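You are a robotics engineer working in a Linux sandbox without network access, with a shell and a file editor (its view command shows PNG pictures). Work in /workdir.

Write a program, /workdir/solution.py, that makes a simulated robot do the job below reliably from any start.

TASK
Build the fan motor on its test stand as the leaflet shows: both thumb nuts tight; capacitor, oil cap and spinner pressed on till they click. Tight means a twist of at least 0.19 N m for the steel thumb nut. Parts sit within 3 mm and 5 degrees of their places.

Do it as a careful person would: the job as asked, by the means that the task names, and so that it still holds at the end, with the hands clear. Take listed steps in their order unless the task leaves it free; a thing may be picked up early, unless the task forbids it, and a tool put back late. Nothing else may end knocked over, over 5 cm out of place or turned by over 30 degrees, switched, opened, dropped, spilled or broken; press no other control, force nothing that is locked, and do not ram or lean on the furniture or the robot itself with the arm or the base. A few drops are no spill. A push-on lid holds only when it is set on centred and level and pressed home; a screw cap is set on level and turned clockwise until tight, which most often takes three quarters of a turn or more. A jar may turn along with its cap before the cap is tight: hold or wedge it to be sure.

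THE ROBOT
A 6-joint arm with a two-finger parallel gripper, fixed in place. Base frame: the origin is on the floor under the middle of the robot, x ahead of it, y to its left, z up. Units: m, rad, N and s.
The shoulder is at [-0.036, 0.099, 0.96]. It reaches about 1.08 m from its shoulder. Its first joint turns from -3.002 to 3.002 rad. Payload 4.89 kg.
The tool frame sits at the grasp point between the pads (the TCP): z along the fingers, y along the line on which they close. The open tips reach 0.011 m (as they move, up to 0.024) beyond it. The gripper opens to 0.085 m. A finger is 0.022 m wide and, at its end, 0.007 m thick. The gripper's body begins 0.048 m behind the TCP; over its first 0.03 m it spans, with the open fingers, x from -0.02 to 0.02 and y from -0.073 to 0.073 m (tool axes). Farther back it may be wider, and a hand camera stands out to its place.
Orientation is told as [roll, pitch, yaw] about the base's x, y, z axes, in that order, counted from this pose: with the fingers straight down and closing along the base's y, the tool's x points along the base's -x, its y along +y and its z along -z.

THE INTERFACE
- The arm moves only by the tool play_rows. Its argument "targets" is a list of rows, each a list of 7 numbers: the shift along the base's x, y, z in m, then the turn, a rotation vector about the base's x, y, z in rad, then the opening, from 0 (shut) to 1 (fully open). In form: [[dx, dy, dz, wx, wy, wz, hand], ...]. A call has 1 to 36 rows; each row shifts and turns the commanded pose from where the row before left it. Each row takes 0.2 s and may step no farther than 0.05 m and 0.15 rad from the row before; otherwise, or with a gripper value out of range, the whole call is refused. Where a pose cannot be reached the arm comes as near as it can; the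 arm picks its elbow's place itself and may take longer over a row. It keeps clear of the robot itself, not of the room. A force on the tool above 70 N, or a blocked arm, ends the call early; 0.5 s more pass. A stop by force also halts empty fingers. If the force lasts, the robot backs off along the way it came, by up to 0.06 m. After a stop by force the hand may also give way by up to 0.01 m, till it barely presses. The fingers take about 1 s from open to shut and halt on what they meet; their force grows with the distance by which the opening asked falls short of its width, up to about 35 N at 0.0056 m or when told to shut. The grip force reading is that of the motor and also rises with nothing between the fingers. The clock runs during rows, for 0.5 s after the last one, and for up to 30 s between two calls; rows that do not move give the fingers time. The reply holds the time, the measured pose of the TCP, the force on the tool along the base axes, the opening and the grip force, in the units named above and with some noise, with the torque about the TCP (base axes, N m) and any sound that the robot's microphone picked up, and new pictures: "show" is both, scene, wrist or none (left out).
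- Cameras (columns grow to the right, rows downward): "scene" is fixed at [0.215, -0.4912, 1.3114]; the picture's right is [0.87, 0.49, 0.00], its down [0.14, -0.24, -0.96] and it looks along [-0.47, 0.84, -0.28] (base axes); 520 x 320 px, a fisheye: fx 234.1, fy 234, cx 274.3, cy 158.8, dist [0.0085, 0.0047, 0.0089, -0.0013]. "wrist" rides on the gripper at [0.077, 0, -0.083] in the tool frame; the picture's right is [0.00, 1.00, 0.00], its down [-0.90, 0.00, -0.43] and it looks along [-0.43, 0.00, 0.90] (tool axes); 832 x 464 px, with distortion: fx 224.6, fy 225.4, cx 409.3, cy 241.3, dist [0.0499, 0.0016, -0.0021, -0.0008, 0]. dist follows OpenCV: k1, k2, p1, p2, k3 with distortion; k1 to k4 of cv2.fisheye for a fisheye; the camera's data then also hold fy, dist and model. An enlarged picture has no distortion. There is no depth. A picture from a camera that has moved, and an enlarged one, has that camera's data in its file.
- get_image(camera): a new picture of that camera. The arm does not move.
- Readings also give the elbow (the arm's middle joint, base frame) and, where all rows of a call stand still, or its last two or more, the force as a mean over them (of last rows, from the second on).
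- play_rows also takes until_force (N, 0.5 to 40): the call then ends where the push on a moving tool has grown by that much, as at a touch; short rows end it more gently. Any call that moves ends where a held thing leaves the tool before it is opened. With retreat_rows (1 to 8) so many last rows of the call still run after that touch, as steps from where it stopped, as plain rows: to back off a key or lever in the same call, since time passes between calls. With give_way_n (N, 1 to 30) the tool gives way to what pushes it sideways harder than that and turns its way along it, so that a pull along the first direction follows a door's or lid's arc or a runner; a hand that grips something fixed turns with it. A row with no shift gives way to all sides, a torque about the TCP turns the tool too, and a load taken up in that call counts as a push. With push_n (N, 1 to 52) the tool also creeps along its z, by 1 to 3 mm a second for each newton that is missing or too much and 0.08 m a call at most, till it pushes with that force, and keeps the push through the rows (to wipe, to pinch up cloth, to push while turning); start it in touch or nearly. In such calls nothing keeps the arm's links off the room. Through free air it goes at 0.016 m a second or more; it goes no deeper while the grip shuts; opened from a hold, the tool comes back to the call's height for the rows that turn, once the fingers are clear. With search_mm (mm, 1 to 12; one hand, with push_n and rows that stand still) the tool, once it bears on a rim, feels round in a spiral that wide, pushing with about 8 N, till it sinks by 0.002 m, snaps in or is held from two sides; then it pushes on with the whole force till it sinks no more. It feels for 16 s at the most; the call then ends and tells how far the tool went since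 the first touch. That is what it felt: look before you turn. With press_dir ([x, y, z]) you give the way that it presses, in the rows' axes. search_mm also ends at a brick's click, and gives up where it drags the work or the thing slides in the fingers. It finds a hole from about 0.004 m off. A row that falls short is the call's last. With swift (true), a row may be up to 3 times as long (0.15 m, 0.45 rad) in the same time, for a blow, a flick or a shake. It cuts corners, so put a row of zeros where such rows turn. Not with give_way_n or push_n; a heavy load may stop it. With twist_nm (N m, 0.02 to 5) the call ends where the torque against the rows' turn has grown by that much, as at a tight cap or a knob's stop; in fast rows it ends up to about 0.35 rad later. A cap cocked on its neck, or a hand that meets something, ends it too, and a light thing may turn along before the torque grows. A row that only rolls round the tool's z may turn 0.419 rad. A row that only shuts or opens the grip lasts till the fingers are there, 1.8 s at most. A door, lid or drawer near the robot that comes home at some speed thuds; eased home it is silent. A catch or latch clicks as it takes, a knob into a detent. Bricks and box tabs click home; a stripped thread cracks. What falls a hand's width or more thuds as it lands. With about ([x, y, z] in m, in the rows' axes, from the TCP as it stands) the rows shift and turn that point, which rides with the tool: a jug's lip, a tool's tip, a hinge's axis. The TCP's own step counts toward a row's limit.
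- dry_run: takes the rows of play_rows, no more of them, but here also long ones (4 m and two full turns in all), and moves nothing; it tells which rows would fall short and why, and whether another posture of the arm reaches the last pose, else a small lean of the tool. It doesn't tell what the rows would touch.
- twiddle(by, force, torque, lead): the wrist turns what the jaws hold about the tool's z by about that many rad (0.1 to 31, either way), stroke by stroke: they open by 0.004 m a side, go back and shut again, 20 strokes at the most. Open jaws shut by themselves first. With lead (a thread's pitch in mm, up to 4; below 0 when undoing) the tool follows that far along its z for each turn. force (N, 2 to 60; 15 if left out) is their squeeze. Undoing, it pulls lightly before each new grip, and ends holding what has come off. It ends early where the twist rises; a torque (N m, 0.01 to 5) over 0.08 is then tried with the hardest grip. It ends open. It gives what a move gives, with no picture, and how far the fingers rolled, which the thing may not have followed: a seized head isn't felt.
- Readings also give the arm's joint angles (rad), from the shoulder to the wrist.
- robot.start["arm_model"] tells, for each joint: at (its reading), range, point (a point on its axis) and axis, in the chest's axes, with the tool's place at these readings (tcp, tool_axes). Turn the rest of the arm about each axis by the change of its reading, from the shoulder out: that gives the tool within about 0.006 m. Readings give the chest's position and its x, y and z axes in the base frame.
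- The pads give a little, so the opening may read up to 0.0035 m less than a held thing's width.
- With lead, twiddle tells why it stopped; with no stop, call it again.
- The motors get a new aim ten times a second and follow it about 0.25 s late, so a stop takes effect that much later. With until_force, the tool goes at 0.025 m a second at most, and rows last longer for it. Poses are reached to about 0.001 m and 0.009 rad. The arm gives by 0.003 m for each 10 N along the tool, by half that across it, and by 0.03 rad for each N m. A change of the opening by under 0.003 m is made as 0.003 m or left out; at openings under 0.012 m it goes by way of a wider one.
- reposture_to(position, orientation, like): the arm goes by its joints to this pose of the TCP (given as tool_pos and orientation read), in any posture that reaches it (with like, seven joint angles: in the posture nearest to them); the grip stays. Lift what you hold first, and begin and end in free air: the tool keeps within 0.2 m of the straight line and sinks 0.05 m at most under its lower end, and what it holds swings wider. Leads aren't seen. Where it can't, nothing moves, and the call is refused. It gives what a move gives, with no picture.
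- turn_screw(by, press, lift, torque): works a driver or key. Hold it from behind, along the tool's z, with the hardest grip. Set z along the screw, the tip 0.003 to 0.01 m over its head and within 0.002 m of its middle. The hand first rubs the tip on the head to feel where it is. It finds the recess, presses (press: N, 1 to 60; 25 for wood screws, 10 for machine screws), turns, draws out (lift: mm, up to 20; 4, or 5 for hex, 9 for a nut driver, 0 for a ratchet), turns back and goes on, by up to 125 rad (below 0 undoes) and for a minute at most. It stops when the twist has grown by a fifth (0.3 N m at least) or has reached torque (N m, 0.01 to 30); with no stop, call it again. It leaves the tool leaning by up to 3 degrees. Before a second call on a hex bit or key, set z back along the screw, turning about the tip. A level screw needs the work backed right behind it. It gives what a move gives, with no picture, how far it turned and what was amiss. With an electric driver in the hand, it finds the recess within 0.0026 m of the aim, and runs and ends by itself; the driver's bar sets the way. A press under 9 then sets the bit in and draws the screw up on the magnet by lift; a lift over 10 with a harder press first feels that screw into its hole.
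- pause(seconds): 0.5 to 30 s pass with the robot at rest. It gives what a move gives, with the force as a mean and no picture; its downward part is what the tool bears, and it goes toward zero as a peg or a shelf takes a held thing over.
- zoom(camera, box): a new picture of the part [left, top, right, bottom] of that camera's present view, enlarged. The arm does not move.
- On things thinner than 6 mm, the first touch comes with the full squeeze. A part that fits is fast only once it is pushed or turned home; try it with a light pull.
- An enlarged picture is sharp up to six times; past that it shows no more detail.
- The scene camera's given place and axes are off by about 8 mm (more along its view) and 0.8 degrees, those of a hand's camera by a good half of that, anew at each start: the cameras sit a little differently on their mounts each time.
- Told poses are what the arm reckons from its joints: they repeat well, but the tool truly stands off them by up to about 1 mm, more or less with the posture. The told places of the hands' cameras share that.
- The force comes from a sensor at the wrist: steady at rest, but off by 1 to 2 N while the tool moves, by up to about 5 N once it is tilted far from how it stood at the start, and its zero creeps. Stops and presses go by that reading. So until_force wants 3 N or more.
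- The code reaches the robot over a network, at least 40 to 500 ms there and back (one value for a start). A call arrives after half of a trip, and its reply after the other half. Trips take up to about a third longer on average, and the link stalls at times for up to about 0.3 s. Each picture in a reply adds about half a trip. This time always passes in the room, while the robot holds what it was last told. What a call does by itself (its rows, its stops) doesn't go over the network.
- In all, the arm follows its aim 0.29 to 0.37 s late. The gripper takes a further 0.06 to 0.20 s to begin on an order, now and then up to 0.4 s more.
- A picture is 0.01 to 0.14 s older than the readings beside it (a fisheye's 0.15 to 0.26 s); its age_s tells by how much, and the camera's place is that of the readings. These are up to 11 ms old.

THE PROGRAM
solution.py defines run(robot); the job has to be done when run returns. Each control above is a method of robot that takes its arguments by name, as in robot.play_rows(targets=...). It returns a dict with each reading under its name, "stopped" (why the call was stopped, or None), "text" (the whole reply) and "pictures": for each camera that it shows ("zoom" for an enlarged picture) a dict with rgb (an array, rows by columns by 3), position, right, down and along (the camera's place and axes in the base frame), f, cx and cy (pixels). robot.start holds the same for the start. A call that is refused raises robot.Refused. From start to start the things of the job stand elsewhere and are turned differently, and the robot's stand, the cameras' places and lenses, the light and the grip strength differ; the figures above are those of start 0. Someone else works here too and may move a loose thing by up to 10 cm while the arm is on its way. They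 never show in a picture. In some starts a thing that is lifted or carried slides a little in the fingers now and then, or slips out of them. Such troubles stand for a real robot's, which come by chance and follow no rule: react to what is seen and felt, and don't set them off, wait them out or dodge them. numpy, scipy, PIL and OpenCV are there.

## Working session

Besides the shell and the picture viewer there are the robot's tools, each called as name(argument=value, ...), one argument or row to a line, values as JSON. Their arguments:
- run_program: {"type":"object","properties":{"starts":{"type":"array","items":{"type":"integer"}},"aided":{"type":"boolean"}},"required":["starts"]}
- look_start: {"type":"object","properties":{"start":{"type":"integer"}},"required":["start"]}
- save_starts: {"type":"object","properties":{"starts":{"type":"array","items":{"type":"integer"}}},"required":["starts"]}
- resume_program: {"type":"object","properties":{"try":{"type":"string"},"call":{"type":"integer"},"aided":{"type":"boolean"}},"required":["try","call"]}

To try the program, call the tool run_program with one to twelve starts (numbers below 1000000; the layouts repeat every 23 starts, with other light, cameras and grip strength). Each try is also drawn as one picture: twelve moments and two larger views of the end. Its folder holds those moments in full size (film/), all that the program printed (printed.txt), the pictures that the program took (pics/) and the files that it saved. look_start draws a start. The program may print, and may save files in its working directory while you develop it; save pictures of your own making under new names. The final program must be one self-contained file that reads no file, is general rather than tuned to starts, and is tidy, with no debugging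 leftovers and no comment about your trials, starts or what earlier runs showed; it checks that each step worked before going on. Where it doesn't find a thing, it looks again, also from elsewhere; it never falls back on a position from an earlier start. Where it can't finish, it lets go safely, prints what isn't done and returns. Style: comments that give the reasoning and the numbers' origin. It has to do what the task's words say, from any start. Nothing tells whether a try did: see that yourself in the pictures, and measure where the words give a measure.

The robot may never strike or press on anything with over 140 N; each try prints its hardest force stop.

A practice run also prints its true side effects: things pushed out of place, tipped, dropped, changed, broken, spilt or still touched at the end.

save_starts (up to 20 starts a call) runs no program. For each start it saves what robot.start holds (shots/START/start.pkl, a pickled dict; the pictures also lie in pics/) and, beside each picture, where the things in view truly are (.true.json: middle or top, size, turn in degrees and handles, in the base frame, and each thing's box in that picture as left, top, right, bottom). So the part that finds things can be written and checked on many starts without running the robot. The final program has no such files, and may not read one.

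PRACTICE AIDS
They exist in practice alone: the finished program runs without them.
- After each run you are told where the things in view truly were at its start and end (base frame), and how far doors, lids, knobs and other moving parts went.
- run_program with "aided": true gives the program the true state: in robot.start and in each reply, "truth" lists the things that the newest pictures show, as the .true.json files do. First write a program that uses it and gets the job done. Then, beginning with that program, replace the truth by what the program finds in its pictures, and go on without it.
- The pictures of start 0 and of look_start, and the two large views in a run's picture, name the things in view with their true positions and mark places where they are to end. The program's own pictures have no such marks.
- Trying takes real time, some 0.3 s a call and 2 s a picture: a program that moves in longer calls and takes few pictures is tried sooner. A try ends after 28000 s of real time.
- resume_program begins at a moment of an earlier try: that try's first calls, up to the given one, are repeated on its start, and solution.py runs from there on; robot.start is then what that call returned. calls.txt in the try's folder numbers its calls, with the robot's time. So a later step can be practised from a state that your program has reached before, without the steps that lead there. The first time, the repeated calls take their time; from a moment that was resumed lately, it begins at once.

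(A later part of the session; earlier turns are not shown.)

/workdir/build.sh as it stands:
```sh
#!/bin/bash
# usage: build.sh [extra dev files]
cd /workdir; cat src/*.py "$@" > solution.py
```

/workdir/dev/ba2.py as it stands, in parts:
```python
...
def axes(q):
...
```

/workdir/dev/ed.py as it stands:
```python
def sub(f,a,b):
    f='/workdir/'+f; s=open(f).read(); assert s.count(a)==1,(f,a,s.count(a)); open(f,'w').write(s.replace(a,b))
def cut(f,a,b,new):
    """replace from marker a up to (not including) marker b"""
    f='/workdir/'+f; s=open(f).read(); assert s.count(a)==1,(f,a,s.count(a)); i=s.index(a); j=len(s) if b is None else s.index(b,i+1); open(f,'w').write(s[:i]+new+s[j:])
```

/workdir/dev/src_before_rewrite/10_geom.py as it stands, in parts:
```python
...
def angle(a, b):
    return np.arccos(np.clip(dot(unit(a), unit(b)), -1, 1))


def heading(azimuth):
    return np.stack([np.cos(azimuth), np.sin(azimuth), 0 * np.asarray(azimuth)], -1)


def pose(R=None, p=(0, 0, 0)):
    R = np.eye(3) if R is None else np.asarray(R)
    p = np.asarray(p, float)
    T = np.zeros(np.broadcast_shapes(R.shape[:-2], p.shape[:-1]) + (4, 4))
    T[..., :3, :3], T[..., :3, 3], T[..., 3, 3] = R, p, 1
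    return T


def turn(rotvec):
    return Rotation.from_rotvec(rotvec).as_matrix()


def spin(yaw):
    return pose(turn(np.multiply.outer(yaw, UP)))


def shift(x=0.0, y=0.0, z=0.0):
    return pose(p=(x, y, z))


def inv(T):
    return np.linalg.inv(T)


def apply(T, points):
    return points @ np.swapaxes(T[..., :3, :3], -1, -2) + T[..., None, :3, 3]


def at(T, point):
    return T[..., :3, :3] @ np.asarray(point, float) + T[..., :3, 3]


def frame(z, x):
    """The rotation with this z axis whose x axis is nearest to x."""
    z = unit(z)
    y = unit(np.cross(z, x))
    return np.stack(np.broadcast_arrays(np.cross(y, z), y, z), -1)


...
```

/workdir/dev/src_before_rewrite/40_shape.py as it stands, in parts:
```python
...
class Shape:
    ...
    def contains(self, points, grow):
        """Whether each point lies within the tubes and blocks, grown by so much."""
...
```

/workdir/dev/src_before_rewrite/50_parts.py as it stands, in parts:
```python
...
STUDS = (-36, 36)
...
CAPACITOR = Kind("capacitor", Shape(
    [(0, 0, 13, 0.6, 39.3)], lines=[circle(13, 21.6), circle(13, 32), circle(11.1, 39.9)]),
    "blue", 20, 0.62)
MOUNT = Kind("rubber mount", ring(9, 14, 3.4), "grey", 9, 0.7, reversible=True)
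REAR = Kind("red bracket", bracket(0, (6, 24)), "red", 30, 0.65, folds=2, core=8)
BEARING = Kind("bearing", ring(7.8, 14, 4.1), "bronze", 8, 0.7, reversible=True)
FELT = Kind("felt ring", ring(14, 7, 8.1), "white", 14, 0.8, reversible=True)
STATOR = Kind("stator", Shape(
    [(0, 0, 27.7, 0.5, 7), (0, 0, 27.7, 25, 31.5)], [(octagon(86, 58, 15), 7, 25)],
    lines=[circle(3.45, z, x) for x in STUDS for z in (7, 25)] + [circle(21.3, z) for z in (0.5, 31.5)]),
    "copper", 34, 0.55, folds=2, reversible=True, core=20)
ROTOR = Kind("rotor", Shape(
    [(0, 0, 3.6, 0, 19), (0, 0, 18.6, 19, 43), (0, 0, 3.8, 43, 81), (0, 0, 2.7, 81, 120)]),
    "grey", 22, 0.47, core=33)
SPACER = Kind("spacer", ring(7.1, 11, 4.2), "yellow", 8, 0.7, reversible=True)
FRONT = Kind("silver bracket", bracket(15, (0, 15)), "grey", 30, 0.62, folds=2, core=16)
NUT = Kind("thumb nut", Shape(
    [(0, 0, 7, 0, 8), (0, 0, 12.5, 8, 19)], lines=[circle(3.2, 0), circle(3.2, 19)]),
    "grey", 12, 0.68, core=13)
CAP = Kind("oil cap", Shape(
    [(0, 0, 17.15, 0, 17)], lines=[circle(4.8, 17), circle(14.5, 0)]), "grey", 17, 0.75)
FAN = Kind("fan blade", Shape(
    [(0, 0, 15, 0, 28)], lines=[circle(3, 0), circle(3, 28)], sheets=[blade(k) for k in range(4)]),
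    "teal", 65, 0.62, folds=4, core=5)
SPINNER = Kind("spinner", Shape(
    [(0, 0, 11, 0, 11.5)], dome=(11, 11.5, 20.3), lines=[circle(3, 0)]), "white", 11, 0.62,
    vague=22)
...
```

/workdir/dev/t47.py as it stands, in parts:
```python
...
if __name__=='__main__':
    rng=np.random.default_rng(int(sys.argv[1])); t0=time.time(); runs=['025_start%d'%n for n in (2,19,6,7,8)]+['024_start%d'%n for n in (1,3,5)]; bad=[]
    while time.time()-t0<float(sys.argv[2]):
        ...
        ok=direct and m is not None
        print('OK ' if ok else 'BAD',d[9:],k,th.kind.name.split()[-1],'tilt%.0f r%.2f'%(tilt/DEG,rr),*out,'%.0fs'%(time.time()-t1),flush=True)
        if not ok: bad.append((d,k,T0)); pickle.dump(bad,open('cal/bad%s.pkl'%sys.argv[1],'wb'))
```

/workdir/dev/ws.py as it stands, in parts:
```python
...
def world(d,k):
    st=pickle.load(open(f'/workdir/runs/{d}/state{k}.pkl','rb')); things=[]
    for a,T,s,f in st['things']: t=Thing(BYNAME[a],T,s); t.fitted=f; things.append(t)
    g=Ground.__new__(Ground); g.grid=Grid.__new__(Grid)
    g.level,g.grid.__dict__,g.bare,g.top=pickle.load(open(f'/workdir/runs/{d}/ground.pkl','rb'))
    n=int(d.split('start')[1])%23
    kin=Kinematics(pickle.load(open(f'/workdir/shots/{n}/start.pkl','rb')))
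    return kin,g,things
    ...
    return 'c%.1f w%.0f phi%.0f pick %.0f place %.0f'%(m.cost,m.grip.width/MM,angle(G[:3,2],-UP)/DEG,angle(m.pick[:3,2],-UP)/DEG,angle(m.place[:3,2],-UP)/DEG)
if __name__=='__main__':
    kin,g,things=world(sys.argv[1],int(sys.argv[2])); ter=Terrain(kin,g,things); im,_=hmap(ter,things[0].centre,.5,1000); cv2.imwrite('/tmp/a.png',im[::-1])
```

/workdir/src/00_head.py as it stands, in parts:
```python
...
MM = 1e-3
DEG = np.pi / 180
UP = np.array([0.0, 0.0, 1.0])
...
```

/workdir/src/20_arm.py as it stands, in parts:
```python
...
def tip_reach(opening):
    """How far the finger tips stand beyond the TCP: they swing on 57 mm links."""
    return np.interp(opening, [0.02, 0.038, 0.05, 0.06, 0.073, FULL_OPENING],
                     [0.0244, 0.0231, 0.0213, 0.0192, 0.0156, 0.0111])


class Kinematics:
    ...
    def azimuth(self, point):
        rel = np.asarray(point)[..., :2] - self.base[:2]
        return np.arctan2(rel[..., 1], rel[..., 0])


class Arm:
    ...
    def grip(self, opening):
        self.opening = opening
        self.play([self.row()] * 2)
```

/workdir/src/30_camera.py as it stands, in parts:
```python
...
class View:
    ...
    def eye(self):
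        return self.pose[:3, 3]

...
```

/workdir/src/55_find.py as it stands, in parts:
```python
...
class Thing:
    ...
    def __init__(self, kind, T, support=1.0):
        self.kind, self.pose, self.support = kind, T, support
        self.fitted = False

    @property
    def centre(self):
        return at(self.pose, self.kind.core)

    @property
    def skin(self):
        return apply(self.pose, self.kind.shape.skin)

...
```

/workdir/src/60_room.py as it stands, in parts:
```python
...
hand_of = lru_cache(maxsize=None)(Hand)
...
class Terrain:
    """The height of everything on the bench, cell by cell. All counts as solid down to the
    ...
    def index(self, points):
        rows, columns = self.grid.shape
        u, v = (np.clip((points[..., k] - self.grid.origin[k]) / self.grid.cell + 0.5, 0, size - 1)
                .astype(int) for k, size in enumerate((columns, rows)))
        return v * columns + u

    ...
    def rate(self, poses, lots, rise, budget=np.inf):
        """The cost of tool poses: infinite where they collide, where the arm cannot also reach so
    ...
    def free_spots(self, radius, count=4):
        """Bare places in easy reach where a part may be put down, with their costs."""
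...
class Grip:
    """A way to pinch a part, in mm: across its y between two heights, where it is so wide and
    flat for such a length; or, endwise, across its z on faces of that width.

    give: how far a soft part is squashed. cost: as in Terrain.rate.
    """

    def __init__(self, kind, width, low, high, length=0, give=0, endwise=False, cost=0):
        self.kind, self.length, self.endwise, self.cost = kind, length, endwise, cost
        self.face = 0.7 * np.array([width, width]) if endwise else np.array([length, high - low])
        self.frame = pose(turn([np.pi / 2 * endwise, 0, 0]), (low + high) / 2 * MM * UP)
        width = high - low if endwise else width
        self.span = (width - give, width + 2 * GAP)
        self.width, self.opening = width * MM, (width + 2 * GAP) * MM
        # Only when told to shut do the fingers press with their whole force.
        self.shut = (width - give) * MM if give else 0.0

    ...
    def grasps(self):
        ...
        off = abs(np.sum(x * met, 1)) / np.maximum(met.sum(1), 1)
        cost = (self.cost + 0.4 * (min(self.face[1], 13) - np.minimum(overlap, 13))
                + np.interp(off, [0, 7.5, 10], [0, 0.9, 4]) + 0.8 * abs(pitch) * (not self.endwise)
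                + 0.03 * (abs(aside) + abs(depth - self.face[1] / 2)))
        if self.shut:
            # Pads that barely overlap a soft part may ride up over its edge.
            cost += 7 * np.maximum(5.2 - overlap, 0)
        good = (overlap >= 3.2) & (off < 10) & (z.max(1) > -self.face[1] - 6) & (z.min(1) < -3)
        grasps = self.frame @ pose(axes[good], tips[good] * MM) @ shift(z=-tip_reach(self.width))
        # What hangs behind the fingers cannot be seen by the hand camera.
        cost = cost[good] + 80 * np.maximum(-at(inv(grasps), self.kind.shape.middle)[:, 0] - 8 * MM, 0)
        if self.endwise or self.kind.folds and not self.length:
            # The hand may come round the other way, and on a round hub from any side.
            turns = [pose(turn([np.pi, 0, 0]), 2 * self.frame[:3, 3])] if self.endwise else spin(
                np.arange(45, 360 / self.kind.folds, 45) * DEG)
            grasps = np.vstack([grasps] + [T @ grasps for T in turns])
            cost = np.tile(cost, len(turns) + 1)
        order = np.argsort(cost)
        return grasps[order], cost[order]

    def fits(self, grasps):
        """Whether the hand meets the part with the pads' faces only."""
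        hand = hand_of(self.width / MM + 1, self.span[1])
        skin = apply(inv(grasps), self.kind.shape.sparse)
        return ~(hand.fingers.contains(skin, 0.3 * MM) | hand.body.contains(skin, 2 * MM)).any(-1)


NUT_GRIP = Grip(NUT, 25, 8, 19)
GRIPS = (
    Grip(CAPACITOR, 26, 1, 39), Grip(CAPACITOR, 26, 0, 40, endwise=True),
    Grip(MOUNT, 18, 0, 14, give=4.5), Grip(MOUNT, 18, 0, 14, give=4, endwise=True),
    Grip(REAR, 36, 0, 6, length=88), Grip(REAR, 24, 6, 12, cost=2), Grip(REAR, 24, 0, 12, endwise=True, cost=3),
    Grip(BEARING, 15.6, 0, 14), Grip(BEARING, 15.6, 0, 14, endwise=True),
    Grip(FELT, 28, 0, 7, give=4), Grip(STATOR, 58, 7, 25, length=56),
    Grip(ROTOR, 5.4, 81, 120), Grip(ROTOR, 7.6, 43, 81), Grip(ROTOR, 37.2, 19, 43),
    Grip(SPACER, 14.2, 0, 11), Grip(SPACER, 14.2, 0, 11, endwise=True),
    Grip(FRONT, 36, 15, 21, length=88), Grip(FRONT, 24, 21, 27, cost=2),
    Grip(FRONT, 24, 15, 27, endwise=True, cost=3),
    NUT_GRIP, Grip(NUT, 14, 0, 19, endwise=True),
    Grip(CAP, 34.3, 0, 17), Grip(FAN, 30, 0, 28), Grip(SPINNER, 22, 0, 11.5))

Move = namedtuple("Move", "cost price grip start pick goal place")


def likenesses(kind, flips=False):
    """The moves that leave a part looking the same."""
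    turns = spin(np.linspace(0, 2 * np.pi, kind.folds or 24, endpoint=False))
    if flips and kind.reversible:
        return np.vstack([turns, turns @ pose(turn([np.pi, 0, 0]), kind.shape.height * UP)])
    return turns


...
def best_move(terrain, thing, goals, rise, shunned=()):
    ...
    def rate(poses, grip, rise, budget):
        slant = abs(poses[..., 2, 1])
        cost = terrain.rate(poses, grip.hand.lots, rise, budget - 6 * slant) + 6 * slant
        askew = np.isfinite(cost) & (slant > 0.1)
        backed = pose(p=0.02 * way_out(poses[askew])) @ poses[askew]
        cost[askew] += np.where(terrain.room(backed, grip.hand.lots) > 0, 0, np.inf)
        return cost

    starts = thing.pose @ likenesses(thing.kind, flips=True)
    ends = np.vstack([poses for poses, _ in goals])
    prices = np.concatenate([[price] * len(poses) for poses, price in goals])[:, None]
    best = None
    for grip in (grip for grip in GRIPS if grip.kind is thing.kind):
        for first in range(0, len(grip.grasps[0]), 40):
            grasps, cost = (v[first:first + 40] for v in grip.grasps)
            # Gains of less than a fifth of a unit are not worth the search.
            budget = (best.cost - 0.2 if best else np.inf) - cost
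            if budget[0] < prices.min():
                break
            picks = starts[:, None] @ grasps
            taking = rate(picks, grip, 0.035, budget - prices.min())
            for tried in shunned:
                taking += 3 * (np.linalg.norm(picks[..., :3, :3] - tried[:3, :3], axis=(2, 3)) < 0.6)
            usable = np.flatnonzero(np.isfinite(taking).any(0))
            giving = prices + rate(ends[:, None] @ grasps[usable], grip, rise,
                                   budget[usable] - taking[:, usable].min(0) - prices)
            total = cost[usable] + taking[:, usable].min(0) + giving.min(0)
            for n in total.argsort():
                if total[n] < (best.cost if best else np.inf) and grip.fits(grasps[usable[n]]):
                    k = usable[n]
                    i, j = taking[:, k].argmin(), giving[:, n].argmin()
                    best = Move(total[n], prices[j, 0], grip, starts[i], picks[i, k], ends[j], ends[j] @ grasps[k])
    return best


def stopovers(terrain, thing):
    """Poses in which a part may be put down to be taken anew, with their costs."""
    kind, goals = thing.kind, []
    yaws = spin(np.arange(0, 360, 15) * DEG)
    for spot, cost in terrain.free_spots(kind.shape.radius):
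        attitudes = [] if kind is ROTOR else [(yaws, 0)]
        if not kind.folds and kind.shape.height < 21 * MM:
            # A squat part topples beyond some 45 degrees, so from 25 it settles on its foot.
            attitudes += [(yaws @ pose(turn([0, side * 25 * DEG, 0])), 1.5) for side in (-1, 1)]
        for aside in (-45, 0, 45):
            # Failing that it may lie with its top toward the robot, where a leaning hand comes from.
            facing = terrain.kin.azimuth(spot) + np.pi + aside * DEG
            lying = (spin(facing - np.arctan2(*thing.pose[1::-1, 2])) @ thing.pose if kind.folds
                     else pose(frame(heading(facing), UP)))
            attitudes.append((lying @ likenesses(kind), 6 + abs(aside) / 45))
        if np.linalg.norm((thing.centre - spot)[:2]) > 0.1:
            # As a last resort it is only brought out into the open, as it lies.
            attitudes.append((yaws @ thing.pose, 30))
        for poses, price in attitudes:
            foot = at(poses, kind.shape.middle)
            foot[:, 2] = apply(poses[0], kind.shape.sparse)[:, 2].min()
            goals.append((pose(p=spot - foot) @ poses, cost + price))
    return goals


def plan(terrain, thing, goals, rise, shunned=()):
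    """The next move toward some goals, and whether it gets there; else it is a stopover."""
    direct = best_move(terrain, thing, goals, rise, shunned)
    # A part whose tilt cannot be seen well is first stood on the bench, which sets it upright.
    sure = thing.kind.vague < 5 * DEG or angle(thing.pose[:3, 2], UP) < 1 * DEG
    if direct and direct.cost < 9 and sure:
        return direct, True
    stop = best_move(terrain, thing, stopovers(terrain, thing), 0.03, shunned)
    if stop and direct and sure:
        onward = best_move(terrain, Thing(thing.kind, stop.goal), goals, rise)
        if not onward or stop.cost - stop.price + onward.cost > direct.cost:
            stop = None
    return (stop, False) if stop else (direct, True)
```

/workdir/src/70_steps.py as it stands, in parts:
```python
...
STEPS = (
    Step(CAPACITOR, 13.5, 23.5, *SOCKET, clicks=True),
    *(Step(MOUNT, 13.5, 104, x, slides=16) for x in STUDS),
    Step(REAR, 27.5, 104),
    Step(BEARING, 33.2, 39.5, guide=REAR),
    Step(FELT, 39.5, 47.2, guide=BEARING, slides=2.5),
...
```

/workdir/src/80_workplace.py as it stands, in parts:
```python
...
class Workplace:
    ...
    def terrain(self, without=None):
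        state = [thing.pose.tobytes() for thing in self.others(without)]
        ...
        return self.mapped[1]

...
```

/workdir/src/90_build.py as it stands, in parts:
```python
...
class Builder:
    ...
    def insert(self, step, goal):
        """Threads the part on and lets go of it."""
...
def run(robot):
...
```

```bash
cd /workdir && python3 - <<'E'
import sys; sys.path.insert(0,'dev')
from ed import *
cut('src/60_room.py','def stopovers(terrain, thing):','def plan(','''def stopovers(terrain, thing):
    """Poses in which a part may be put down to be taken anew, with their costs."""
    kind, goals = thing.kind, []
    yaws = spin(np.arange(0, 360, 15) * DEG)
    tilts = [] if kind is ROTOR else [(0, 0, 0)]
    if kind.folds:
        # A plate that has tumbled is let go with an edge on the bench, and tips onto its foot.
        # From upside down it may have to rest on its side first.
        tilts += [(roll, pitch, price) for roll, pitch, price in (
            (25, 0, 1.5), (45, 0, 3), (0, 25, 3), (0, 50, 5), (95, 0, 9)) if (roll + pitch + 35) * DEG < thing.tilt]
    elif kind.shape.height < 21 * MM:
        # A squat part topples beyond some 45 degrees, so from 25 it settles on its foot.
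        tilts.append((0, 25, 1.5))
    for spot, cost in terrain.free_spots(kind.shape.radius):
        attitudes = [(yaws @ pose(turn(np.array([roll, pitch, 0]) * side * DEG)), price)
                     for roll, pitch, price in tilts for side in (1, -1)[:1 + (price > 0)]]
        for aside in () if thing.relaid else (-45, 0, 45):
            # Failing that it may lie with its top toward the robot, where a leaning hand comes from.
            facing = terrain.kin.azimuth(spot) + np.pi + aside * DEG
            lying = (spin(facing - np.arctan2(*thing.pose[1::-1, 2])) @ thing.pose if kind.folds
                     else pose(frame(heading(facing), UP)))
            attitudes.append((lying @ likenesses(kind), 6 + abs(aside) / 45))
        if np.linalg.norm((thing.centre - spot)[:2]) > 0.1:
            # As a last resort it is only brought out into the open, as it lies.
            attitudes.append((yaws @ thing.pose, 30))
        for poses, price in attitudes:
            foot = at(poses, kind.shape.middle)
            foot[:, 2] = apply(poses[0], kind.shape.sparse)[:, 2].min()
            goals.append((pose(p=spot - foot) @ poses, cost + price))
    return goals


''')
sub('src/55_find.py','''        self.fitted = False

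''','''        self.fitted = False
        self.relaid = False    # its last move brought it no nearer to upright

    @property
    def tilt(self):
        tilt = angle(self.pose[:3, 2], UP)
        return min(tilt, np.pi - tilt) if self.kind.reversible else tilt

''')
E
./build.sh dev/wrap.py; cd dev; export OMP_NUM_THREADS=1 OPENBLAS_NUM_THREADS=1; cat > t49.py <<'E'
"""tumbled plates"""
from ws import *
REST={REAR:[121,180],FRONT:[54,90,180],STATOR:[90]}
def scatter(rng,d,k):
    kin,g,things=world(d,k); step=STEPS[k]; th=[t for t in things if t.kind is step.kind and not t.fitted][0]
    ter=Terrain(kin,g,[t for t in things if t is not th]); kind=th.kind; c0=th.centre
    tilt=rng.choice(REST[kind])*DEG
    for _ in range(300):
        T=spin(rng.uniform(0,7))@pose(turn([tilt,0,0]))
        c=c0+rng.uniform(0,.4)*(things[0].centre-c0)+.09*np.sqrt(rng.uniform())*heading(rng.uniform(0,7)); T=shift(*(c-at(T,kind.shape.middle)))@T
        P=apply(T,kind.shape.skin); h=ter.top.ravel()[ter.index(P)]; T=shift(z=(h-P[:,2]).max())@T; P=apply(T,kind.shape.skin)
        low=P[:,2]<P[:,2].min()+1.5*MM
        if np.mean(P[low,2]-h[low]<2*MM)>.8 and P[:,2].min()<g.level+.035: th.pose=T; return kin,g,things,th,ter,step,tilt
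def settle(th,m,g):
    before=th.tilt; G=m.goal; v=G[2,:3]; roll=np.arctan2(v[1],v[2])/DEG if abs(v[0])<.1 else 0; a=abs(roll)
    if th.kind is REAR: r=0 if a<65 else 121 if a<160 else 180
    elif th.kind is FRONT: r=0 if a<20 else 54 if a<75 else 90 if a<130 else 180
    else: r=0 if a<60 else 90 if a<120 else 180
    T=spin(np.arctan2(G[1,0],G[0,0]))@pose(turn([np.sign(roll)*r*DEG,0,0])); c=at(G,th.kind.shape.middle)
    T=shift(*(c-at(T,th.kind.shape.middle)))@T; th.pose=shift(z=g.level-apply(T,th.kind.shape.skin)[:,2].min())@T
    th.relaid=th.tilt>before-20*DEG
def chain(ter,th,step,S,g):
    out=[]
    for a in range(6):
        m,direct=plan(ter,th,step.goals(S),step.rise-step.turns+.008)
        out.append('None' if m is None else 'c%.0fg%d(%.0f>%.0f)t%.0f'%(m.cost-m.price,[x for x in GRIPS if x.kind is th.kind].index(m.grip),angle(m.pick[:3,2],-UP)/DEG,angle(m.place[:3,2],-UP)/DEG,angle(m.goal[:3,2],UP)/DEG))
        if direct: break
        settle(th,m,g)
    return direct and m is not None,out
if __name__=='__main__':
    rng=np.random.default_rng(int(sys.argv[1])); t0=time.time(); runs=['025_start%d'%n for n in (2,19,6,7,8)]+['024_start%d'%n for n in (1,3,5)]+['026_start%d'%n for n in (32,34,35,36)]
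    while time.time()-t0<float(sys.argv[2]):
        d,k=rng.choice(runs),rng.choice([int(a) for a in sys.argv[3:]] or [3,3,9,9,6]); r=scatter(rng,d,k)
        if r is None: continue
        kin,g,things,th,ter,step,tilt=r; t1=time.time(); rr=np.linalg.norm((th.centre-kin.base)[:2])
        ok,out=chain(ter,th,step,things[0].pose,g)
        print('OK ' if ok else 'BAD',d[9:],k,th.kind.name.split()[0],'tilt%.0f r%.2f'%(tilt/DEG,rr),*out,'%.0fs'%(time.time()-t1),flush=True)
E
timeout 400 python3 t49.py 1 200 > /tmp/o1 & timeout 400 python3 t49.py 2 200 > /tmp/o2; wait; cat /tmp/o1 /tmp/o2 | sort -k4,5
```

```text
BAD 35 3 red tilt121 r0.76 None 23s
OK  35 3 red tilt121 r0.69 c19g2(39>50)t45 c3g1(0>0)t0 17s
OK  5 3 red tilt121 r0.75 c12g1(31>45)t45 c3g1(0>0)t0 30s
BAD 36 3 red tilt180 r0.60 c3g0(15>15)t180 c3g0(15>15)t180 c3g0(15>15)t180 c3g0(15>15)t180 c3g0(15>15)t180 c3g0(15>15)t180 133s
BAD 1 9 silver tilt180 r0.79 c3g0(15>15)t180 c3g0(15>15)t180 c3g0(15>15)t180 c3g0(15>15)t180 c3g0(15>15)t180 c3g0(15>15)t180 67s
BAD 19 9 silver tilt180 r0.96 None 19s
BAD 34 9 silver tilt180 r0.87 c3g0(15>15)t180 c3g0(15>15)t180 c3g0(15>15)t180 c3g0(15>15)t180 c3g0(15>15)t180 c3g0(15>15)t180 78s
OK  5 9 silver tilt54 r0.78 c8g1(14>40)t0 11s
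OK  6 9 silver tilt54 r0.85 c9g1(14>40)t0 13s
OK  7 9 silver tilt54 r0.94 c9g1(42>12)t0 6s
BAD 32 6 stator tilt90 r0.89 None 4s
BAD 34 6 stator tilt90 r0.90 None 5s
```

```bash
cd /workdir && python3 - <<'E'
import sys; sys.path.insert(0,'dev')
from ed import *
f='src/60_room.py'
sub(f,'''            usable = np.flatnonzero(np.isfinite(taking).any(0))
''','''            usable = np.flatnonzero(np.isfinite(taking).any(0))
            usable = usable[grip.fits(grasps[usable])]
''')
cut(f,'''            for n in total.argsort():''','''    return best
''','''            if total.min(initial=np.inf) < (best.cost if best else np.inf):
                n = total.argmin()
                i, j, k = taking[:, usable[n]].argmin(), giving[:, n].argmin(), usable[n]
                best = Move(total[n], prices[j, 0], grip, starts[i], picks[i, k], ends[j], ends[j] @ grasps[k])
''')
sub(f,'''    give: how far a soft part is squashed. cost: as in Terrain.rate.
''','''    x: how far off the part's axis that is. give: how far a soft part is squashed.
    cost: as in Terrain.rate.
''')
sub(f,'length=0, give=0, endwise=False, cost=0):','length=0, x=0, give=0, endwise=False, cost=0):')
sub(f,'(low + high) / 2 * MM * UP)','np.array([x, 0, (low + high) / 2]) * MM)')
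cut(f,'''        grasps = self.frame @ pose(axes[good]''','''        order = np.argsort(cost)''','''        grasps, turns = pose(axes[good], tips[good] * MM) @ shift(z=-tip_reach(self.width)), np.eye(4)[None]
        if self.endwise:
            # The hand may come round the other way,
            turns = pose(turn([[0, 0, 0], [np.pi, 0, 0]]))
        elif self.kind.folds and not self.length:
            # and from any side to a round hub, but to a post only from its free sides.
            turns = spin(np.array([90, 270] if self.frame[0, 3] else range(0, 360 // self.kind.folds, 45)) * DEG)
        grasps = (self.frame @ turns[:, None] @ grasps).reshape(-1, 4, 4)
        # What hangs behind the fingers cannot be seen by the hand camera.
        hidden = np.maximum(-at(inv(grasps), self.kind.shape.middle)[:, 0] - 8 * MM, 0)
        cost = np.tile(cost[good], len(turns)) + 80 * hidden
''')
cut(f,'GRIPS = (','Move = ','''GRIPS = (
    Grip(CAPACITOR, 26, 1, 39), Grip(CAPACITOR, 26, 0, 40, endwise=True),
    Grip(MOUNT, 18, 0, 14, give=4.5), Grip(MOUNT, 18, 0, 14, give=4, endwise=True),
    Grip(REAR, 36, 0, 6, length=88), Grip(REAR, 24, 6, 12, cost=2), Grip(REAR, 24, 0, 12, endwise=True, cost=3),
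    Grip(REAR, 14, 6, 24, x=STUDS[1], cost=5),
    Grip(BEARING, 15.6, 0, 14), Grip(BEARING, 15.6, 0, 14, endwise=True),
    Grip(FELT, 28, 0, 7, give=4),
    Grip(STATOR, 58, 7, 25, length=56), Grip(STATOR, 55, 0.5, 31.5, endwise=True, cost=3),
    Grip(ROTOR, 5.4, 81, 120), Grip(ROTOR, 7.6, 43, 81), Grip(ROTOR, 37.2, 19, 43),
    Grip(SPACER, 14.2, 0, 11), Grip(SPACER, 14.2, 0, 11, endwise=True),
    Grip(FRONT, 36, 15, 21, length=88), Grip(FRONT, 24, 21, 27, cost=2),
    Grip(FRONT, 24, 15, 27, endwise=True, cost=3), Grip(FRONT, 14, 0, 15, x=STUDS[1], cost=5),
    NUT_GRIP, Grip(NUT, 14, 0, 19, endwise=True),
    Grip(CAP, 34.3, 0, 17), Grip(FAN, 30, 0, 28), Grip(SPINNER, 22, 0, 11.5))

''')
sub(f,'''            (25, 0, 1.5), (45, 0, 3), (0, 25, 3), (0, 50, 5), (95, 0, 9)) if (roll + pitch + 35) * DEG < thing.tilt]''',
'''            (25, 0, 1.5), (45, 0, 3), (0, 25, 3), (0, 50, 5), (95, 0, 9), (145 if kind is REAR else 115, 0, 10))
            if (roll + pitch + 30) * DEG < thing.tilt]''')
E
./build.sh dev/wrap.py; cd dev; export OMP_NUM_THREADS=1 OPENBLAS_NUM_THREADS=1;timeout 400 python3 t49.py 1 200 > /tmp/o1 & timeout 400 python3 t49.py 2 200 > /tmp/o2; wait; cat /tmp/o1 /tmp/o2 | sort -k4,5
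```

```text
OK  35 3 red tilt121 r0.69 c19g2(39>50)t45 c3g1(0>0)t0 47s
OK  36 3 red tilt180 r0.60 c3g0(15>15)t180 c7g0(0>35)t145 c12g1(31>45)t45 c3g1(0>0)t0 150s
OK  1 9 silver tilt180 r0.79 c3g0(15>15)t180 c11g3(45>40)t95 c11g1(42>48)t0 133s
OK  19 9 silver tilt180 r0.96 c8g3(15>15)t180 c9g3(30>35)t115 c11g1(42>48)t0 129s
OK  34 9 silver tilt180 r0.87 c3g0(15>15)t180 c9g3(30>35)t115 c11g1(42>48)t0 115s
OK  7 9 silver tilt54 r0.94 c9g1(42>12)t0 17s
```

```bash
cd /workdir/dev && export OMP_NUM_THREADS=1 OPENBLAS_NUM_THREADS=1; cat > t50.py <<'E'
from t49 import *
import cProfile,pstats
rng=np.random.default_rng(5); kin,g,things,th,ter,step,tilt=scatter(rng,'026_start35',3); print(tilt/DEG,[len(x.grasps[0]) for x in GRIPS if x.kind is REAR],len(REAR.shape.sparse))
cProfile.run('print(chain(ter,th,step,things[0].pose,g))','/tmp/p'); pstats.Stats('/tmp/p').sort_stats('cumtime').print_stats(14)
E
python3 t50.py | cut -c1-150; sed -n 1,110p ../src/40_shape.py
```

```text
180.0 [8429, 12936, 18336, 14296] 1361
(True, ['c3g0(15>15)t180', 'c7g0(0>35)t145', 'c12g1(31>45)t45', 'c3g1(0>0)t0'])
Sat Dec 26 08:39:19 2026    /tmp/p

         38122728 function calls in 162.819 seconds

   Ordered by: cumulative time
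   List reduced from 215 to 14 due to restriction <14>

   ncalls  tottime  percall  cumtime  percall filename:lineno(function)
        1    0.000    0.000  162.819  162.819 {built-in method builtins.exec}
        1    0.000    0.000  162.819  162.819 <string>:1(<module>)
        1    0.000    0.000  162.819  162.819 /workdir/dev/t49.py:22(chain)
        4    0.000    0.000  162.812   40.703 /workdir/src/60_room.py:321(plan)
        7    2.057    0.294  162.749   23.250 /workdir/src/60_room.py:248(best_move)
    16474    2.110    0.000  120.573    0.007 /workdir/src/60_room.py:253(rate)
    16474    3.561    0.000   81.779    0.005 /workdir/src/60_room.py:109(rate)
    32948   19.061    0.001   69.884    0.002 /workdir/src/60_room.py:88(room)
    82370   11.535    0.000   56.654    0.001 /workdir/src/20_arm.py:31(solve)
     8237    0.279    0.000   39.371    0.005 /workdir/src/60_room.py:208(fits)
    16474   17.402    0.001   35.512    0.002 /workdir/src/40_shape.py:96(contains)
    32948    1.230    0.000   22.831    0.001 /workdir/src/20_arm.py:51(reaches)
  1485969   15.793    0.000   15.793    0.000 {method 'reduce' of 'numpy.ufunc' objects}


# -------------------------------------------------------------------- shapes

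def circle(r, z, x=0.0, count=48):
    return np.array([x, 0, z]) + r * heading(np.arange(count + 1) * 2 * np.pi / count)


def octagon(length, width, chamfer=0.0):
    a, b = length / 2, width / 2
    half = [(a, chamfer - b), (a, b - chamfer), (a - chamfer, b), (chamfer - a, b)]
    half = np.array(half if chamfer else half[:2])
    return np.vstack([half, -half])


def beads(line, spacing, least=1):
    """Evenly spaced points along a polyline, and the stretch of line that each stands for."""
    run = np.r_[0, np.cumsum(np.linalg.norm(np.diff(line, axis=0), axis=1))]
    marks = np.linspace(0, run[-1], 2 * max(int(np.ceil(run[-1] / spacing)), least) + 1)
    points = np.stack([np.interp(marks, run, line[:, k]) for k in range(3)], -1)
    return points[1::2], np.diff(points[::2], axis=0)


class Shape:
    """A thing as upright tubes (x, y, radius, low, high), convex blocks (outline, low, high),
    a dome (radius, low, high) and further lines that show on it; given in mm, kept in m."""

    def __init__(self, tubes=(), blocks=(), dome=None, lines=(), sheets=()):
        self.tubes = np.reshape(tubes, (-1, 5)) * MM
        self.blocks = [(outline * MM, low * MM, high * MM) for outline, low, high in blocks]
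        self.dome = None if dome is None else np.array(dome) * MM
        self.sheets = [sheet * MM for sheet in sheets]
        lines = [line * MM for line in lines] + self.sheets
        for x, y, r, low, high in self.tubes:
            lines += [circle(r, z) + [x, y, 0] for z in ((low,) if dome else (low, high))]
        for outline, low, high in self.blocks:
            for a, b in zip(outline, np.roll(outline, -1, 0)):
                corners = np.array([[*a, low], [*b, low], [*b, high], [*a, high]])
                lines += [corners[:2], corners[1:3], corners[2:]]
        self.skin, self.sparse = self.cover(2 * MM), self.cover(4 * MM)
        low, high = self.skin.min(0), self.skin.max(0)
        self.height, self.middle = high[2], (low + high) / 2
        self.radius = np.linalg.norm(self.skin - self.middle, axis=1).max()
        self.spacing = np.clip(self.radius / 9, 1.2 * MM, 4 * MM)
        marks = [beads(line, self.spacing, min(len(line) // 3, 16)) for line in lines]
        self.points, self.along = map(np.vstack, zip(*marks))
        self.axes = [beads(np.array([[x, y, low], [x, y, high]]), self.spacing)
                     for x, y, _, low, high in self.tubes]

    def cover(self, spacing):
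        """Points all over the surface."""
        def hull(rim, low, high):
            rings = [rim * [1, 1, 0] + z * UP for z in
                     np.linspace(low, high, int((high - low) / spacing) + 2)]
            return [beads(ring, spacing)[0] for ring in rings] + lid(rings[0]) + lid(rings[-1])

        def lid(rim):
            middle = rim[:-1].mean(0)
            count = int(np.linalg.norm(rim - middle, axis=1).max() / spacing) + 1
            return [beads(middle + (rim - middle) * k / count, spacing)[0]
                    for k in range(1, count + 1)]

        points = [ring for sheet in self.sheets for ring in lid(sheet)]
        for x, y, r, low, high in self.tubes:
            points += hull(circle(r, 0) + [x, y, 0], low, high)
        for outline, low, high in self.blocks:
            points += hull(np.pad(np.vstack([outline, outline[:1]]), ((0, 0), (0, 1))), low, high)
        if self.dome is not None:
            r, low, high = self.dome
            points += [beads(circle(r * np.cos(a), low + (high - low) * np.sin(a)), spacing)[0]
                       for a in np.linspace(0.2, 1.5, 7)]
        return np.vstack(points)

    def edges(self, eye):
        """Points and stretches of the edges seen from an eye; hidden ones have no length."""
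        eye = eye[..., None, :]
        lead = eye.shape[:-2]
        points, along = [self.points], [self.along]
        for (x, y, r, _, _), (up, stretch) in zip(self.tubes, self.axes):
            dx, dy = eye[..., 0] - x, eye[..., 1] - y
            graze = np.arccos(np.minimum(r / np.hypot(dx, dy), 1))
            points += [up + r * heading(np.arctan2(dy, dx) + side * graze) for side in (-1, 1)]
            along += [stretch] * 2
        if self.dome is not None:
            r, low, high = self.dome
            size = np.array([r, r, high - low])
            sight = (eye - low * UP) / size
            far = np.linalg.norm(sight, axis=-1, keepdims=True)
            axes = np.swapaxes(frame(sight[..., 0, :], np.array([0.6, 0.8, 0.01])), -1, -2)
            rim, stretch = (v @ axes * np.sqrt(1 - far ** -2) for v in beads(circle(1, 0), 0.13))
            rim = rim + sight / far ** 2
            points.append(rim * size + low * UP)
            along.append(stretch * size * (rim[..., 2:] > 0))
        points, along = (np.concatenate([np.broadcast_to(p, lead + p.shape[-2:]) for p in part], -2)
                         for part in (points, along))
        return points, along * ~self.hides(points, eye)[..., None]

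    def contains(self, points, grow):
        """Whether each point lies within the tubes and blocks, grown by so much."""
        z, inside = points[..., 2], np.zeros(points.shape[:-1], bool)
        for x, y, r, low, high in self.tubes:
            inside |= (np.hypot(points[..., 0] - x, points[..., 1] - y) < r + grow) & (
                z > low - grow) & (z < high + grow)
        for outline, low, high in self.blocks:
            normals = unit(np.roll(outline, -1, 0) - outline)[:, ::-1] * [1, -1]
            inside |= (points[..., :2] @ normals.T < dot(outline, normals) + grow).all(-1) & (
                z > low - grow) & (z < high + grow)
        return inside

    def hides(self, points, eye, skin=0.15 * MM):
        """Whether the line from each point to the eye runs through the shape."""
        x, y, z = np.moveaxis(points, -1, 0)
```

```bash
cd /workdir && python3 - <<'E'
import sys; sys.path.insert(0,'dev')
from ed import *
f='src/60_room.py'
sub(f,'''        for first in range(0, len(grip.grasps[0]), 40):
            grasps, cost = (v[first:first + 40] for v in grip.grasps)
''','''        # One of the first grasps mostly does, so they are tried in growing lots.
        for grasps, cost in zip(*(np.split(v, 4 * np.arange(3, int(len(v) ** 0.5 / 2)) ** 2) for v in grip.grasps)):
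''')
sub(f,'''            usable = usable[grip.fits(grasps[usable])]
''','''            usable = usable[[grip.fits(grasp) for grasp in grasps[usable]]]
''')
cut(f,'''    def fits(self, grasps):''','''

NUT_GRIP''','''    def fits(self, grasp):
        """Whether the hand meets the part with the pads' faces only."""
        hand, skin = hand_of(self.width / MM + 1, self.span[1]), apply(inv(grasp), self.kind.shape.sparse)
        return not (hand.fingers.contains(skin, 0.3 * MM).any() or hand.body.contains(skin, 2 * MM).any())
''')
sub(f,'''            attitudes.append((lying @ likenesses(kind), 6 + abs(aside) / 45))''','''            attitudes.append((lying @ likenesses(kind), (16 if kind.folds else 6) + abs(aside) / 45))''')
E
./build.sh dev/wrap.py; cd dev; export OMP_NUM_THREADS=1 OPENBLAS_NUM_THREADS=1; python3 t50.py | cut -c1-150
```

```text
180.0 [8429, 12936, 18336, 14296] 1361
(True, ['c7g0(0>35)t145', 'c12g1(31>45)t45', 'c3g1(0>0)t0'])
Sat Dec 26 08:40:21 2026    /tmp/p

         8831704 function calls in 42.515 seconds

   Ordered by: cumulative time
   List reduced from 217 to 14 due to restriction <14>

   ncalls  tottime  percall  cumtime  percall filename:lineno(function)
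        1    0.000    0.000   42.515   42.515 {built-in method builtins.exec}
        1    0.000    0.000   42.515   42.515 <string>:1(<module>)
        1    0.000    0.000   42.515   42.515 /workdir/dev/t49.py:22(chain)
        3    0.000    0.000   42.512   14.171 /workdir/src/60_room.py:320(plan)
        5    0.802    0.160   42.470    8.494 /workdir/src/60_room.py:247(best_move)
    18272    0.250    0.000   25.211    0.001 /workdir/src/60_room.py:208(fits)
    24699    8.505    0.000   21.262    0.001 /workdir/src/40_shape.py:96(contains)
     1892    0.260    0.000   16.360    0.009 /workdir/src/60_room.py:252(rate)
     1892    0.471    0.000   11.243    0.006 /workdir/src/60_room.py:109(rate)
     3784    2.795    0.001    9.002    0.002 /workdir/src/60_room.py:88(room)
     9460    1.385    0.000    6.497    0.001 /workdir/src/20_arm.py:31(solve)
   497690    6.134    0.000    6.134    0.000 {method 'reduce' of 'numpy.ufunc' objects}
   139329    1.471    0.000    4.299    0.000 /workdir/src/10_geom.py:4(unit)
   112791    0.180    0.000    4.246    0.000 {method 'all' of 'numpy.ndarray' objects}
```

```bash
cd /workdir/dev; export OMP_NUM_THREADS=1 OPENBLAS_NUM_THREADS=1;timeout 570 python3 t49.py 1 480 > /tmp/o1 & timeout 570 python3 t49.py 2 480 > /tmp/o2; wait; cat /tmp/o1 /tmp/o2 | sort -k4,5
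```

```text
OK  35 3 red tilt121 r0.69 c19g2(39>50)t45 c3g1(0>0)t0 14s
OK  35 3 red tilt121 r0.76 c17g3(16>60)t45 c3g1(0>0)t0 10s
OK  5 3 red tilt121 r0.75 c12g1(31>45)t45 c3g1(0>0)t0 29s
OK  1 3 red tilt180 r0.66 c7g0(0>35)t145 c12g1(31>45)t45 c4g1(0>0)t0 33s
OK  2 3 red tilt180 r0.76 c7g0(0>35)t145 c13g1(31>45)t45 c3g1(0>0)t0 32s
OK  36 3 red tilt180 r0.60 c7g0(0>35)t145 c12g1(31>45)t45 c3g1(0>0)t0 60s
OK  36 3 red tilt180 r0.63 c7g0(0>35)t145 c12g1(31>45)t45 c3g1(0>0)t0 51s
OK  5 3 red tilt180 r0.67 c7g0(0>35)t145 c12g1(31>45)t45 c4g1(0>0)t0 44s
OK  6 3 red tilt180 r0.72 c7g0(0>35)t145 c12g1(31>45)t45 c2g0(0>0)t0 48s
OK  7 3 red tilt180 r0.84 c7g0(0>35)t145 c12g1(31>45)t45 c3g1(0>0)t0 39s
OK  1 9 silver tilt180 r0.79 c3g0(15>15)t180 c11g3(45>40)t95 c11g1(42>48)t0 78s
OK  19 9 silver tilt180 r0.92 c3g0(15>15)t180 c9g3(30>35)t115 c11g1(42>48)t0 60s
OK  19 9 silver tilt180 r0.96 c9g3(30>35)t115 c11g1(42>48)t0 58s
OK  34 9 silver tilt180 r0.87 c3g0(15>15)t180 c9g3(30>35)t115 c11g1(42>48)t0 86s
OK  5 9 silver tilt180 r0.81 c3g0(15>15)t180 c9g3(45>20)t115 c11g1(42>48)t0 64s
OK  5 9 silver tilt54 r0.78 c8g1(14>40)t0 3s
OK  6 9 silver tilt54 r0.85 c9g1(14>40)t0 6s
OK  7 9 silver tilt54 r0.94 c9g1(42>12)t0 4s
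OK  35 9 silver tilt90 r0.87 c11g1(42>48)t0 37s
OK  3 6 stator tilt90 r0.90 c9g1(6>45)t45 c0g0(0>0)t0 84s
OK  32 6 stator tilt90 r0.89 c9g1(0>45)t45 c0g0(0>0)t0 90s
OK  34 6 stator tilt90 r0.90 c9g1(6>45)t45 c0g0(6>6)t0 37s
```

```bash
cd /workdir; echo '026_start33 3 4' > dev/resume.txt; sed -n 195,203p runs/026_start33/calls.txt | cut -c1-160
```

```text
195 385.7 s zoom
196 388.2 s play_rows
197 389.8 s play_rows
198 391.5 s play_rows
199 393.1 s play_rows
200 395.0 s play_rows
201 396.7 s play_rows
202 400.3 s play_rows
203 400.4 s zoom
```

resume_program(
  try="026_start33",
  call=199,
  aided=true,
)

```text
start 33: the program ran to its end; ended at 795 s after 153 calls; force stops 0; side effects: none; picture: runs/027_start33/film.png
truly, at the start (base frame, m): motor test stand middle [0.508, 0.533, 0.812], turned -141.0 degrees; rubber mount middle [0.398, 0.561, 0.767], turned 170.0 degrees; rubber mount middle [0.238, 0.67, 0.776], turned -132.0 degrees; red rear bracket middle [0.378, 0.647, 0.788], turned -45.0 degrees; sleeve bearing middle [0.281, 0.661, 0.776], turned -51.0 degrees; felt ring middle [0.272, 0.753, 0.778], turned -45.0 degrees; sleeve bearing middle [0.31, 0.597, 0.776], turned -114.0 degrees; felt ring middle [0.315, 0.711, 0.778], turned -45.0 degrees; wound stator middle [0.489, 0.711, 0.785], turned 71.0 degrees; cage rotor middle [0.617, 0.479, 0.82], turned -161.0 degrees; yellow spacer middle [0.747, 0.506, 0.774], turned -31.0 degrees; silver front bracket middle [0.374, 0.76, 0.782], turned 83.0 degrees; teal fan blade middle [0.842, 0.429, 0.783], turned -131.0 degrees; steel thumb nut middle [0.605, 0.326, 0.778], turned 26.0 degrees; steel thumb nut middle [0.788, 0.311, 0.778], turned -11.0 degrees; black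 oil cap middle [0.726, 0.342, 0.777], turned -72.0 degrees
truly, at the end (base frame, m): motor test stand middle [0.508, 0.533, 0.812], turned -141.0 degrees; rubber mount middle [0.48, 0.51, 0.781], turned 69.0 degrees; red rear bracket middle [0.508, 0.532, 0.8], turned -141.0 degrees; sleeve bearing middle [0.281, 0.661, 0.776], turned -51.0 degrees; felt ring middle [0.272, 0.753, 0.778], turned -45.0 degrees; sleeve bearing middle [0.508, 0.532, 0.801], turned -134.0 degrees; felt ring middle [0.315, 0.711, 0.778], turned -45.0 degrees; wound stator middle [0.489, 0.711, 0.785], turned 71.0 degrees; cage rotor middle [0.617, 0.479, 0.82], turned -161.0 degrees; silver front bracket middle [0.374, 0.76, 0.782], turned 83.0 degrees; teal fan blade middle [0.842, 0.429, 0.783], turned -131.0 degrees; steel thumb nut middle [0.605, 0.326, 0.778], turned 26.0 degrees; steel thumb nut middle [0.788, 0.311, 0.778], turned -11.0 degrees; black oil cap middle [0.726, 0.342, 0.777], turned -72.0 degrees; cream spinner middle [0.735, 0.24, 0.779], turned 47.0 degrees; blue run capacitor middle [0.433, 0.524, 0.794], turned 72.0 degrees
red bracket: the fingers did not close on it as they should; trying again
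```

```bash
cd /workdir; ./tr.sh 027_start33 3 | cut -c1-260; ls runs/027_start33/pics | head -5
```

```text
STEP 3 red bracket at call 182
 #187 confirm red bracket False s0.79 [377.9 646.93 775.9] tilt0.0 yaw135.0 |[26.1 25.1 -4.9] tilt 141 (est 0) cpu14
 #204 confirm red bracket True s0.65 [397.24 667.7 792.06] tilt140.8 yaw130.6 |[1. -0.7 0.2] tilt 141 (est 141) cpu12
 #204 seek red bracket cpu60
 #211 hold still- s0.74/0.74 moved [-0.27 -0.05 0.21] [0.23 -0.03 0.15] |[0.2 -0.5 0.9] tilt 141 (est 141)
 #212 take c36.1 w36.0/36.0 ff33 phi165 pick42 place42 goal [-21.07 515.18 23.06] tilt140.8 yaw-73.9 last look s0.75
 #218 t518 u3.5 [-21.33 515.42 22.72] F [-1. 3. -1.9] Tz0.15 w36.0 T13
 #220 set_down [846.3 144.05 782.75] tilt140.8 yaw144.8
 #227 confirm red bracket True s0.42 [846.47 144.54 774.75] tilt59.6 yaw145.3 |[-8.4 -13. -8.8] tilt 121 (est 60) cpu11
 #235 take raised Mishap('red bracket: the fingers did not close on it as they should')
 #242 confirm red bracket True s0.68 [849.3 149.05 778.02] tilt121.6 yaw145.3 |[0.5 -0.7 0.3] tilt 121 (est 122)
 #249 hold still- s0.66/0.66 moved [0.14 0.02 -0.02] [0.5 -0.09 -0.02] |[0.3 -0.4 -0.1] tilt 121 (est 121)
 #250 take c17.0 w12.0/12.0 ff33 phi90 pick32 place45 goal [-17.21 509.54 12.72] tilt45.0 yaw156.3 last look s0.59
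 #256 t640 u3.5 [-17.33 509.28 12.67] F [-0.3 3.3 -2.] Tz0.01 w12.0 T13
 #258 set_down [839.34 146.34 772.69] tilt44.8 yaw15.3
 #265 confirm red bracket True s0.78 [839.43 146.48 759.74] tilt0.0 yaw14.7 |[0.6 -0.5 0.3] tilt 0 (est 0) cpu12
 #272 hold still- s0.77/0.77 moved [-0.34 0.07 -0.07] [0.2 -0.04 -0.] |[0.6 -0.8 0.2] tilt 0 (est 0)
 #273 take c3.0 w24.0/24.0 ff33 phi0 pick0 place0 goal [0. -0. 27.5] tilt0.0 yaw180.0 last look s0.85
 #282 t696 u3.5 [-0.23 -0.61 91.2] F [-0.4 1. 0.1] Tz-0.02 w24.0 T4
 #283 t698 push_=3.5 [-0.81 -0.53 91.2] F [0.1 1.3 2.1] Tz-0.03 w24.0 
 #284 t700 push_=3.5 [0.09 0.42 88.6] F [-0.9 0.7 -1.7] Tz-0.02 w24.0 
 #297 seat red bracket 0.1 s0.77 [0.32 0.41 27.62] tilt0.1 yaw-179.9 |[0.4 -0.5 0.4] tilt 0 (est 0)
 #297 fit DONE red bracket t731 mem318 cpu163
STEP 4 bearing at call 297
 #304 confirm bearing True s0.81 [309.25 596.69 768.84] tilt0.0 yaw-0.8 |[0.8 0.3 0.2] tilt 0 (est 0)
 #311 hold still- s0.81/0.81 moved [0.15 -0.03 0.02] [0.15 0.03 -0.] |[0.5 0.5 0.2] tilt 1 (est 0)
 #312 take c3.5 w15.6/15.6 ff33 phi0 pick0 place0 goal [-0. 0. 33.2] tilt0.0 yaw180.0 last look s0.92
 #320 t770 u3.5 [0.03 0.83 39.5] F [0.1 0.9 -0.4] Tz-0.02 w15.2 T9
 #321 t772 u3.5 [0.09 0.91 39.5] F [0.1 0.9 -0.4] Tz-0.02 w15.2 T4
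 #322 t774 push_=3.5 [-0.28 0.74 39.5] F [-1.6 -2. 4.5] Tz-0.03 w15.2 
 #323 t775 push_=3.5 [0.7 1.12 35.4] F [-1.5 1.9 -0.6] Tz-0.02 w15.2 
 #324 t777 u3.5 [0.72 0.98 33.7] F [0.3 0.4 -0.1] Tz0.00 w15.2 T5
 #333 seat bearing 0.6 s0.92 [0.46 0.92 33.8] tilt0.4 yaw-180.0 |[0.2 0.2 0.2] tilt 0 (est 0)
 #333 fit DONE bearing t790 mem318

236_zoom.json
236_zoom.png
238_zoom.json
238_zoom.png
242_zoom.json
```

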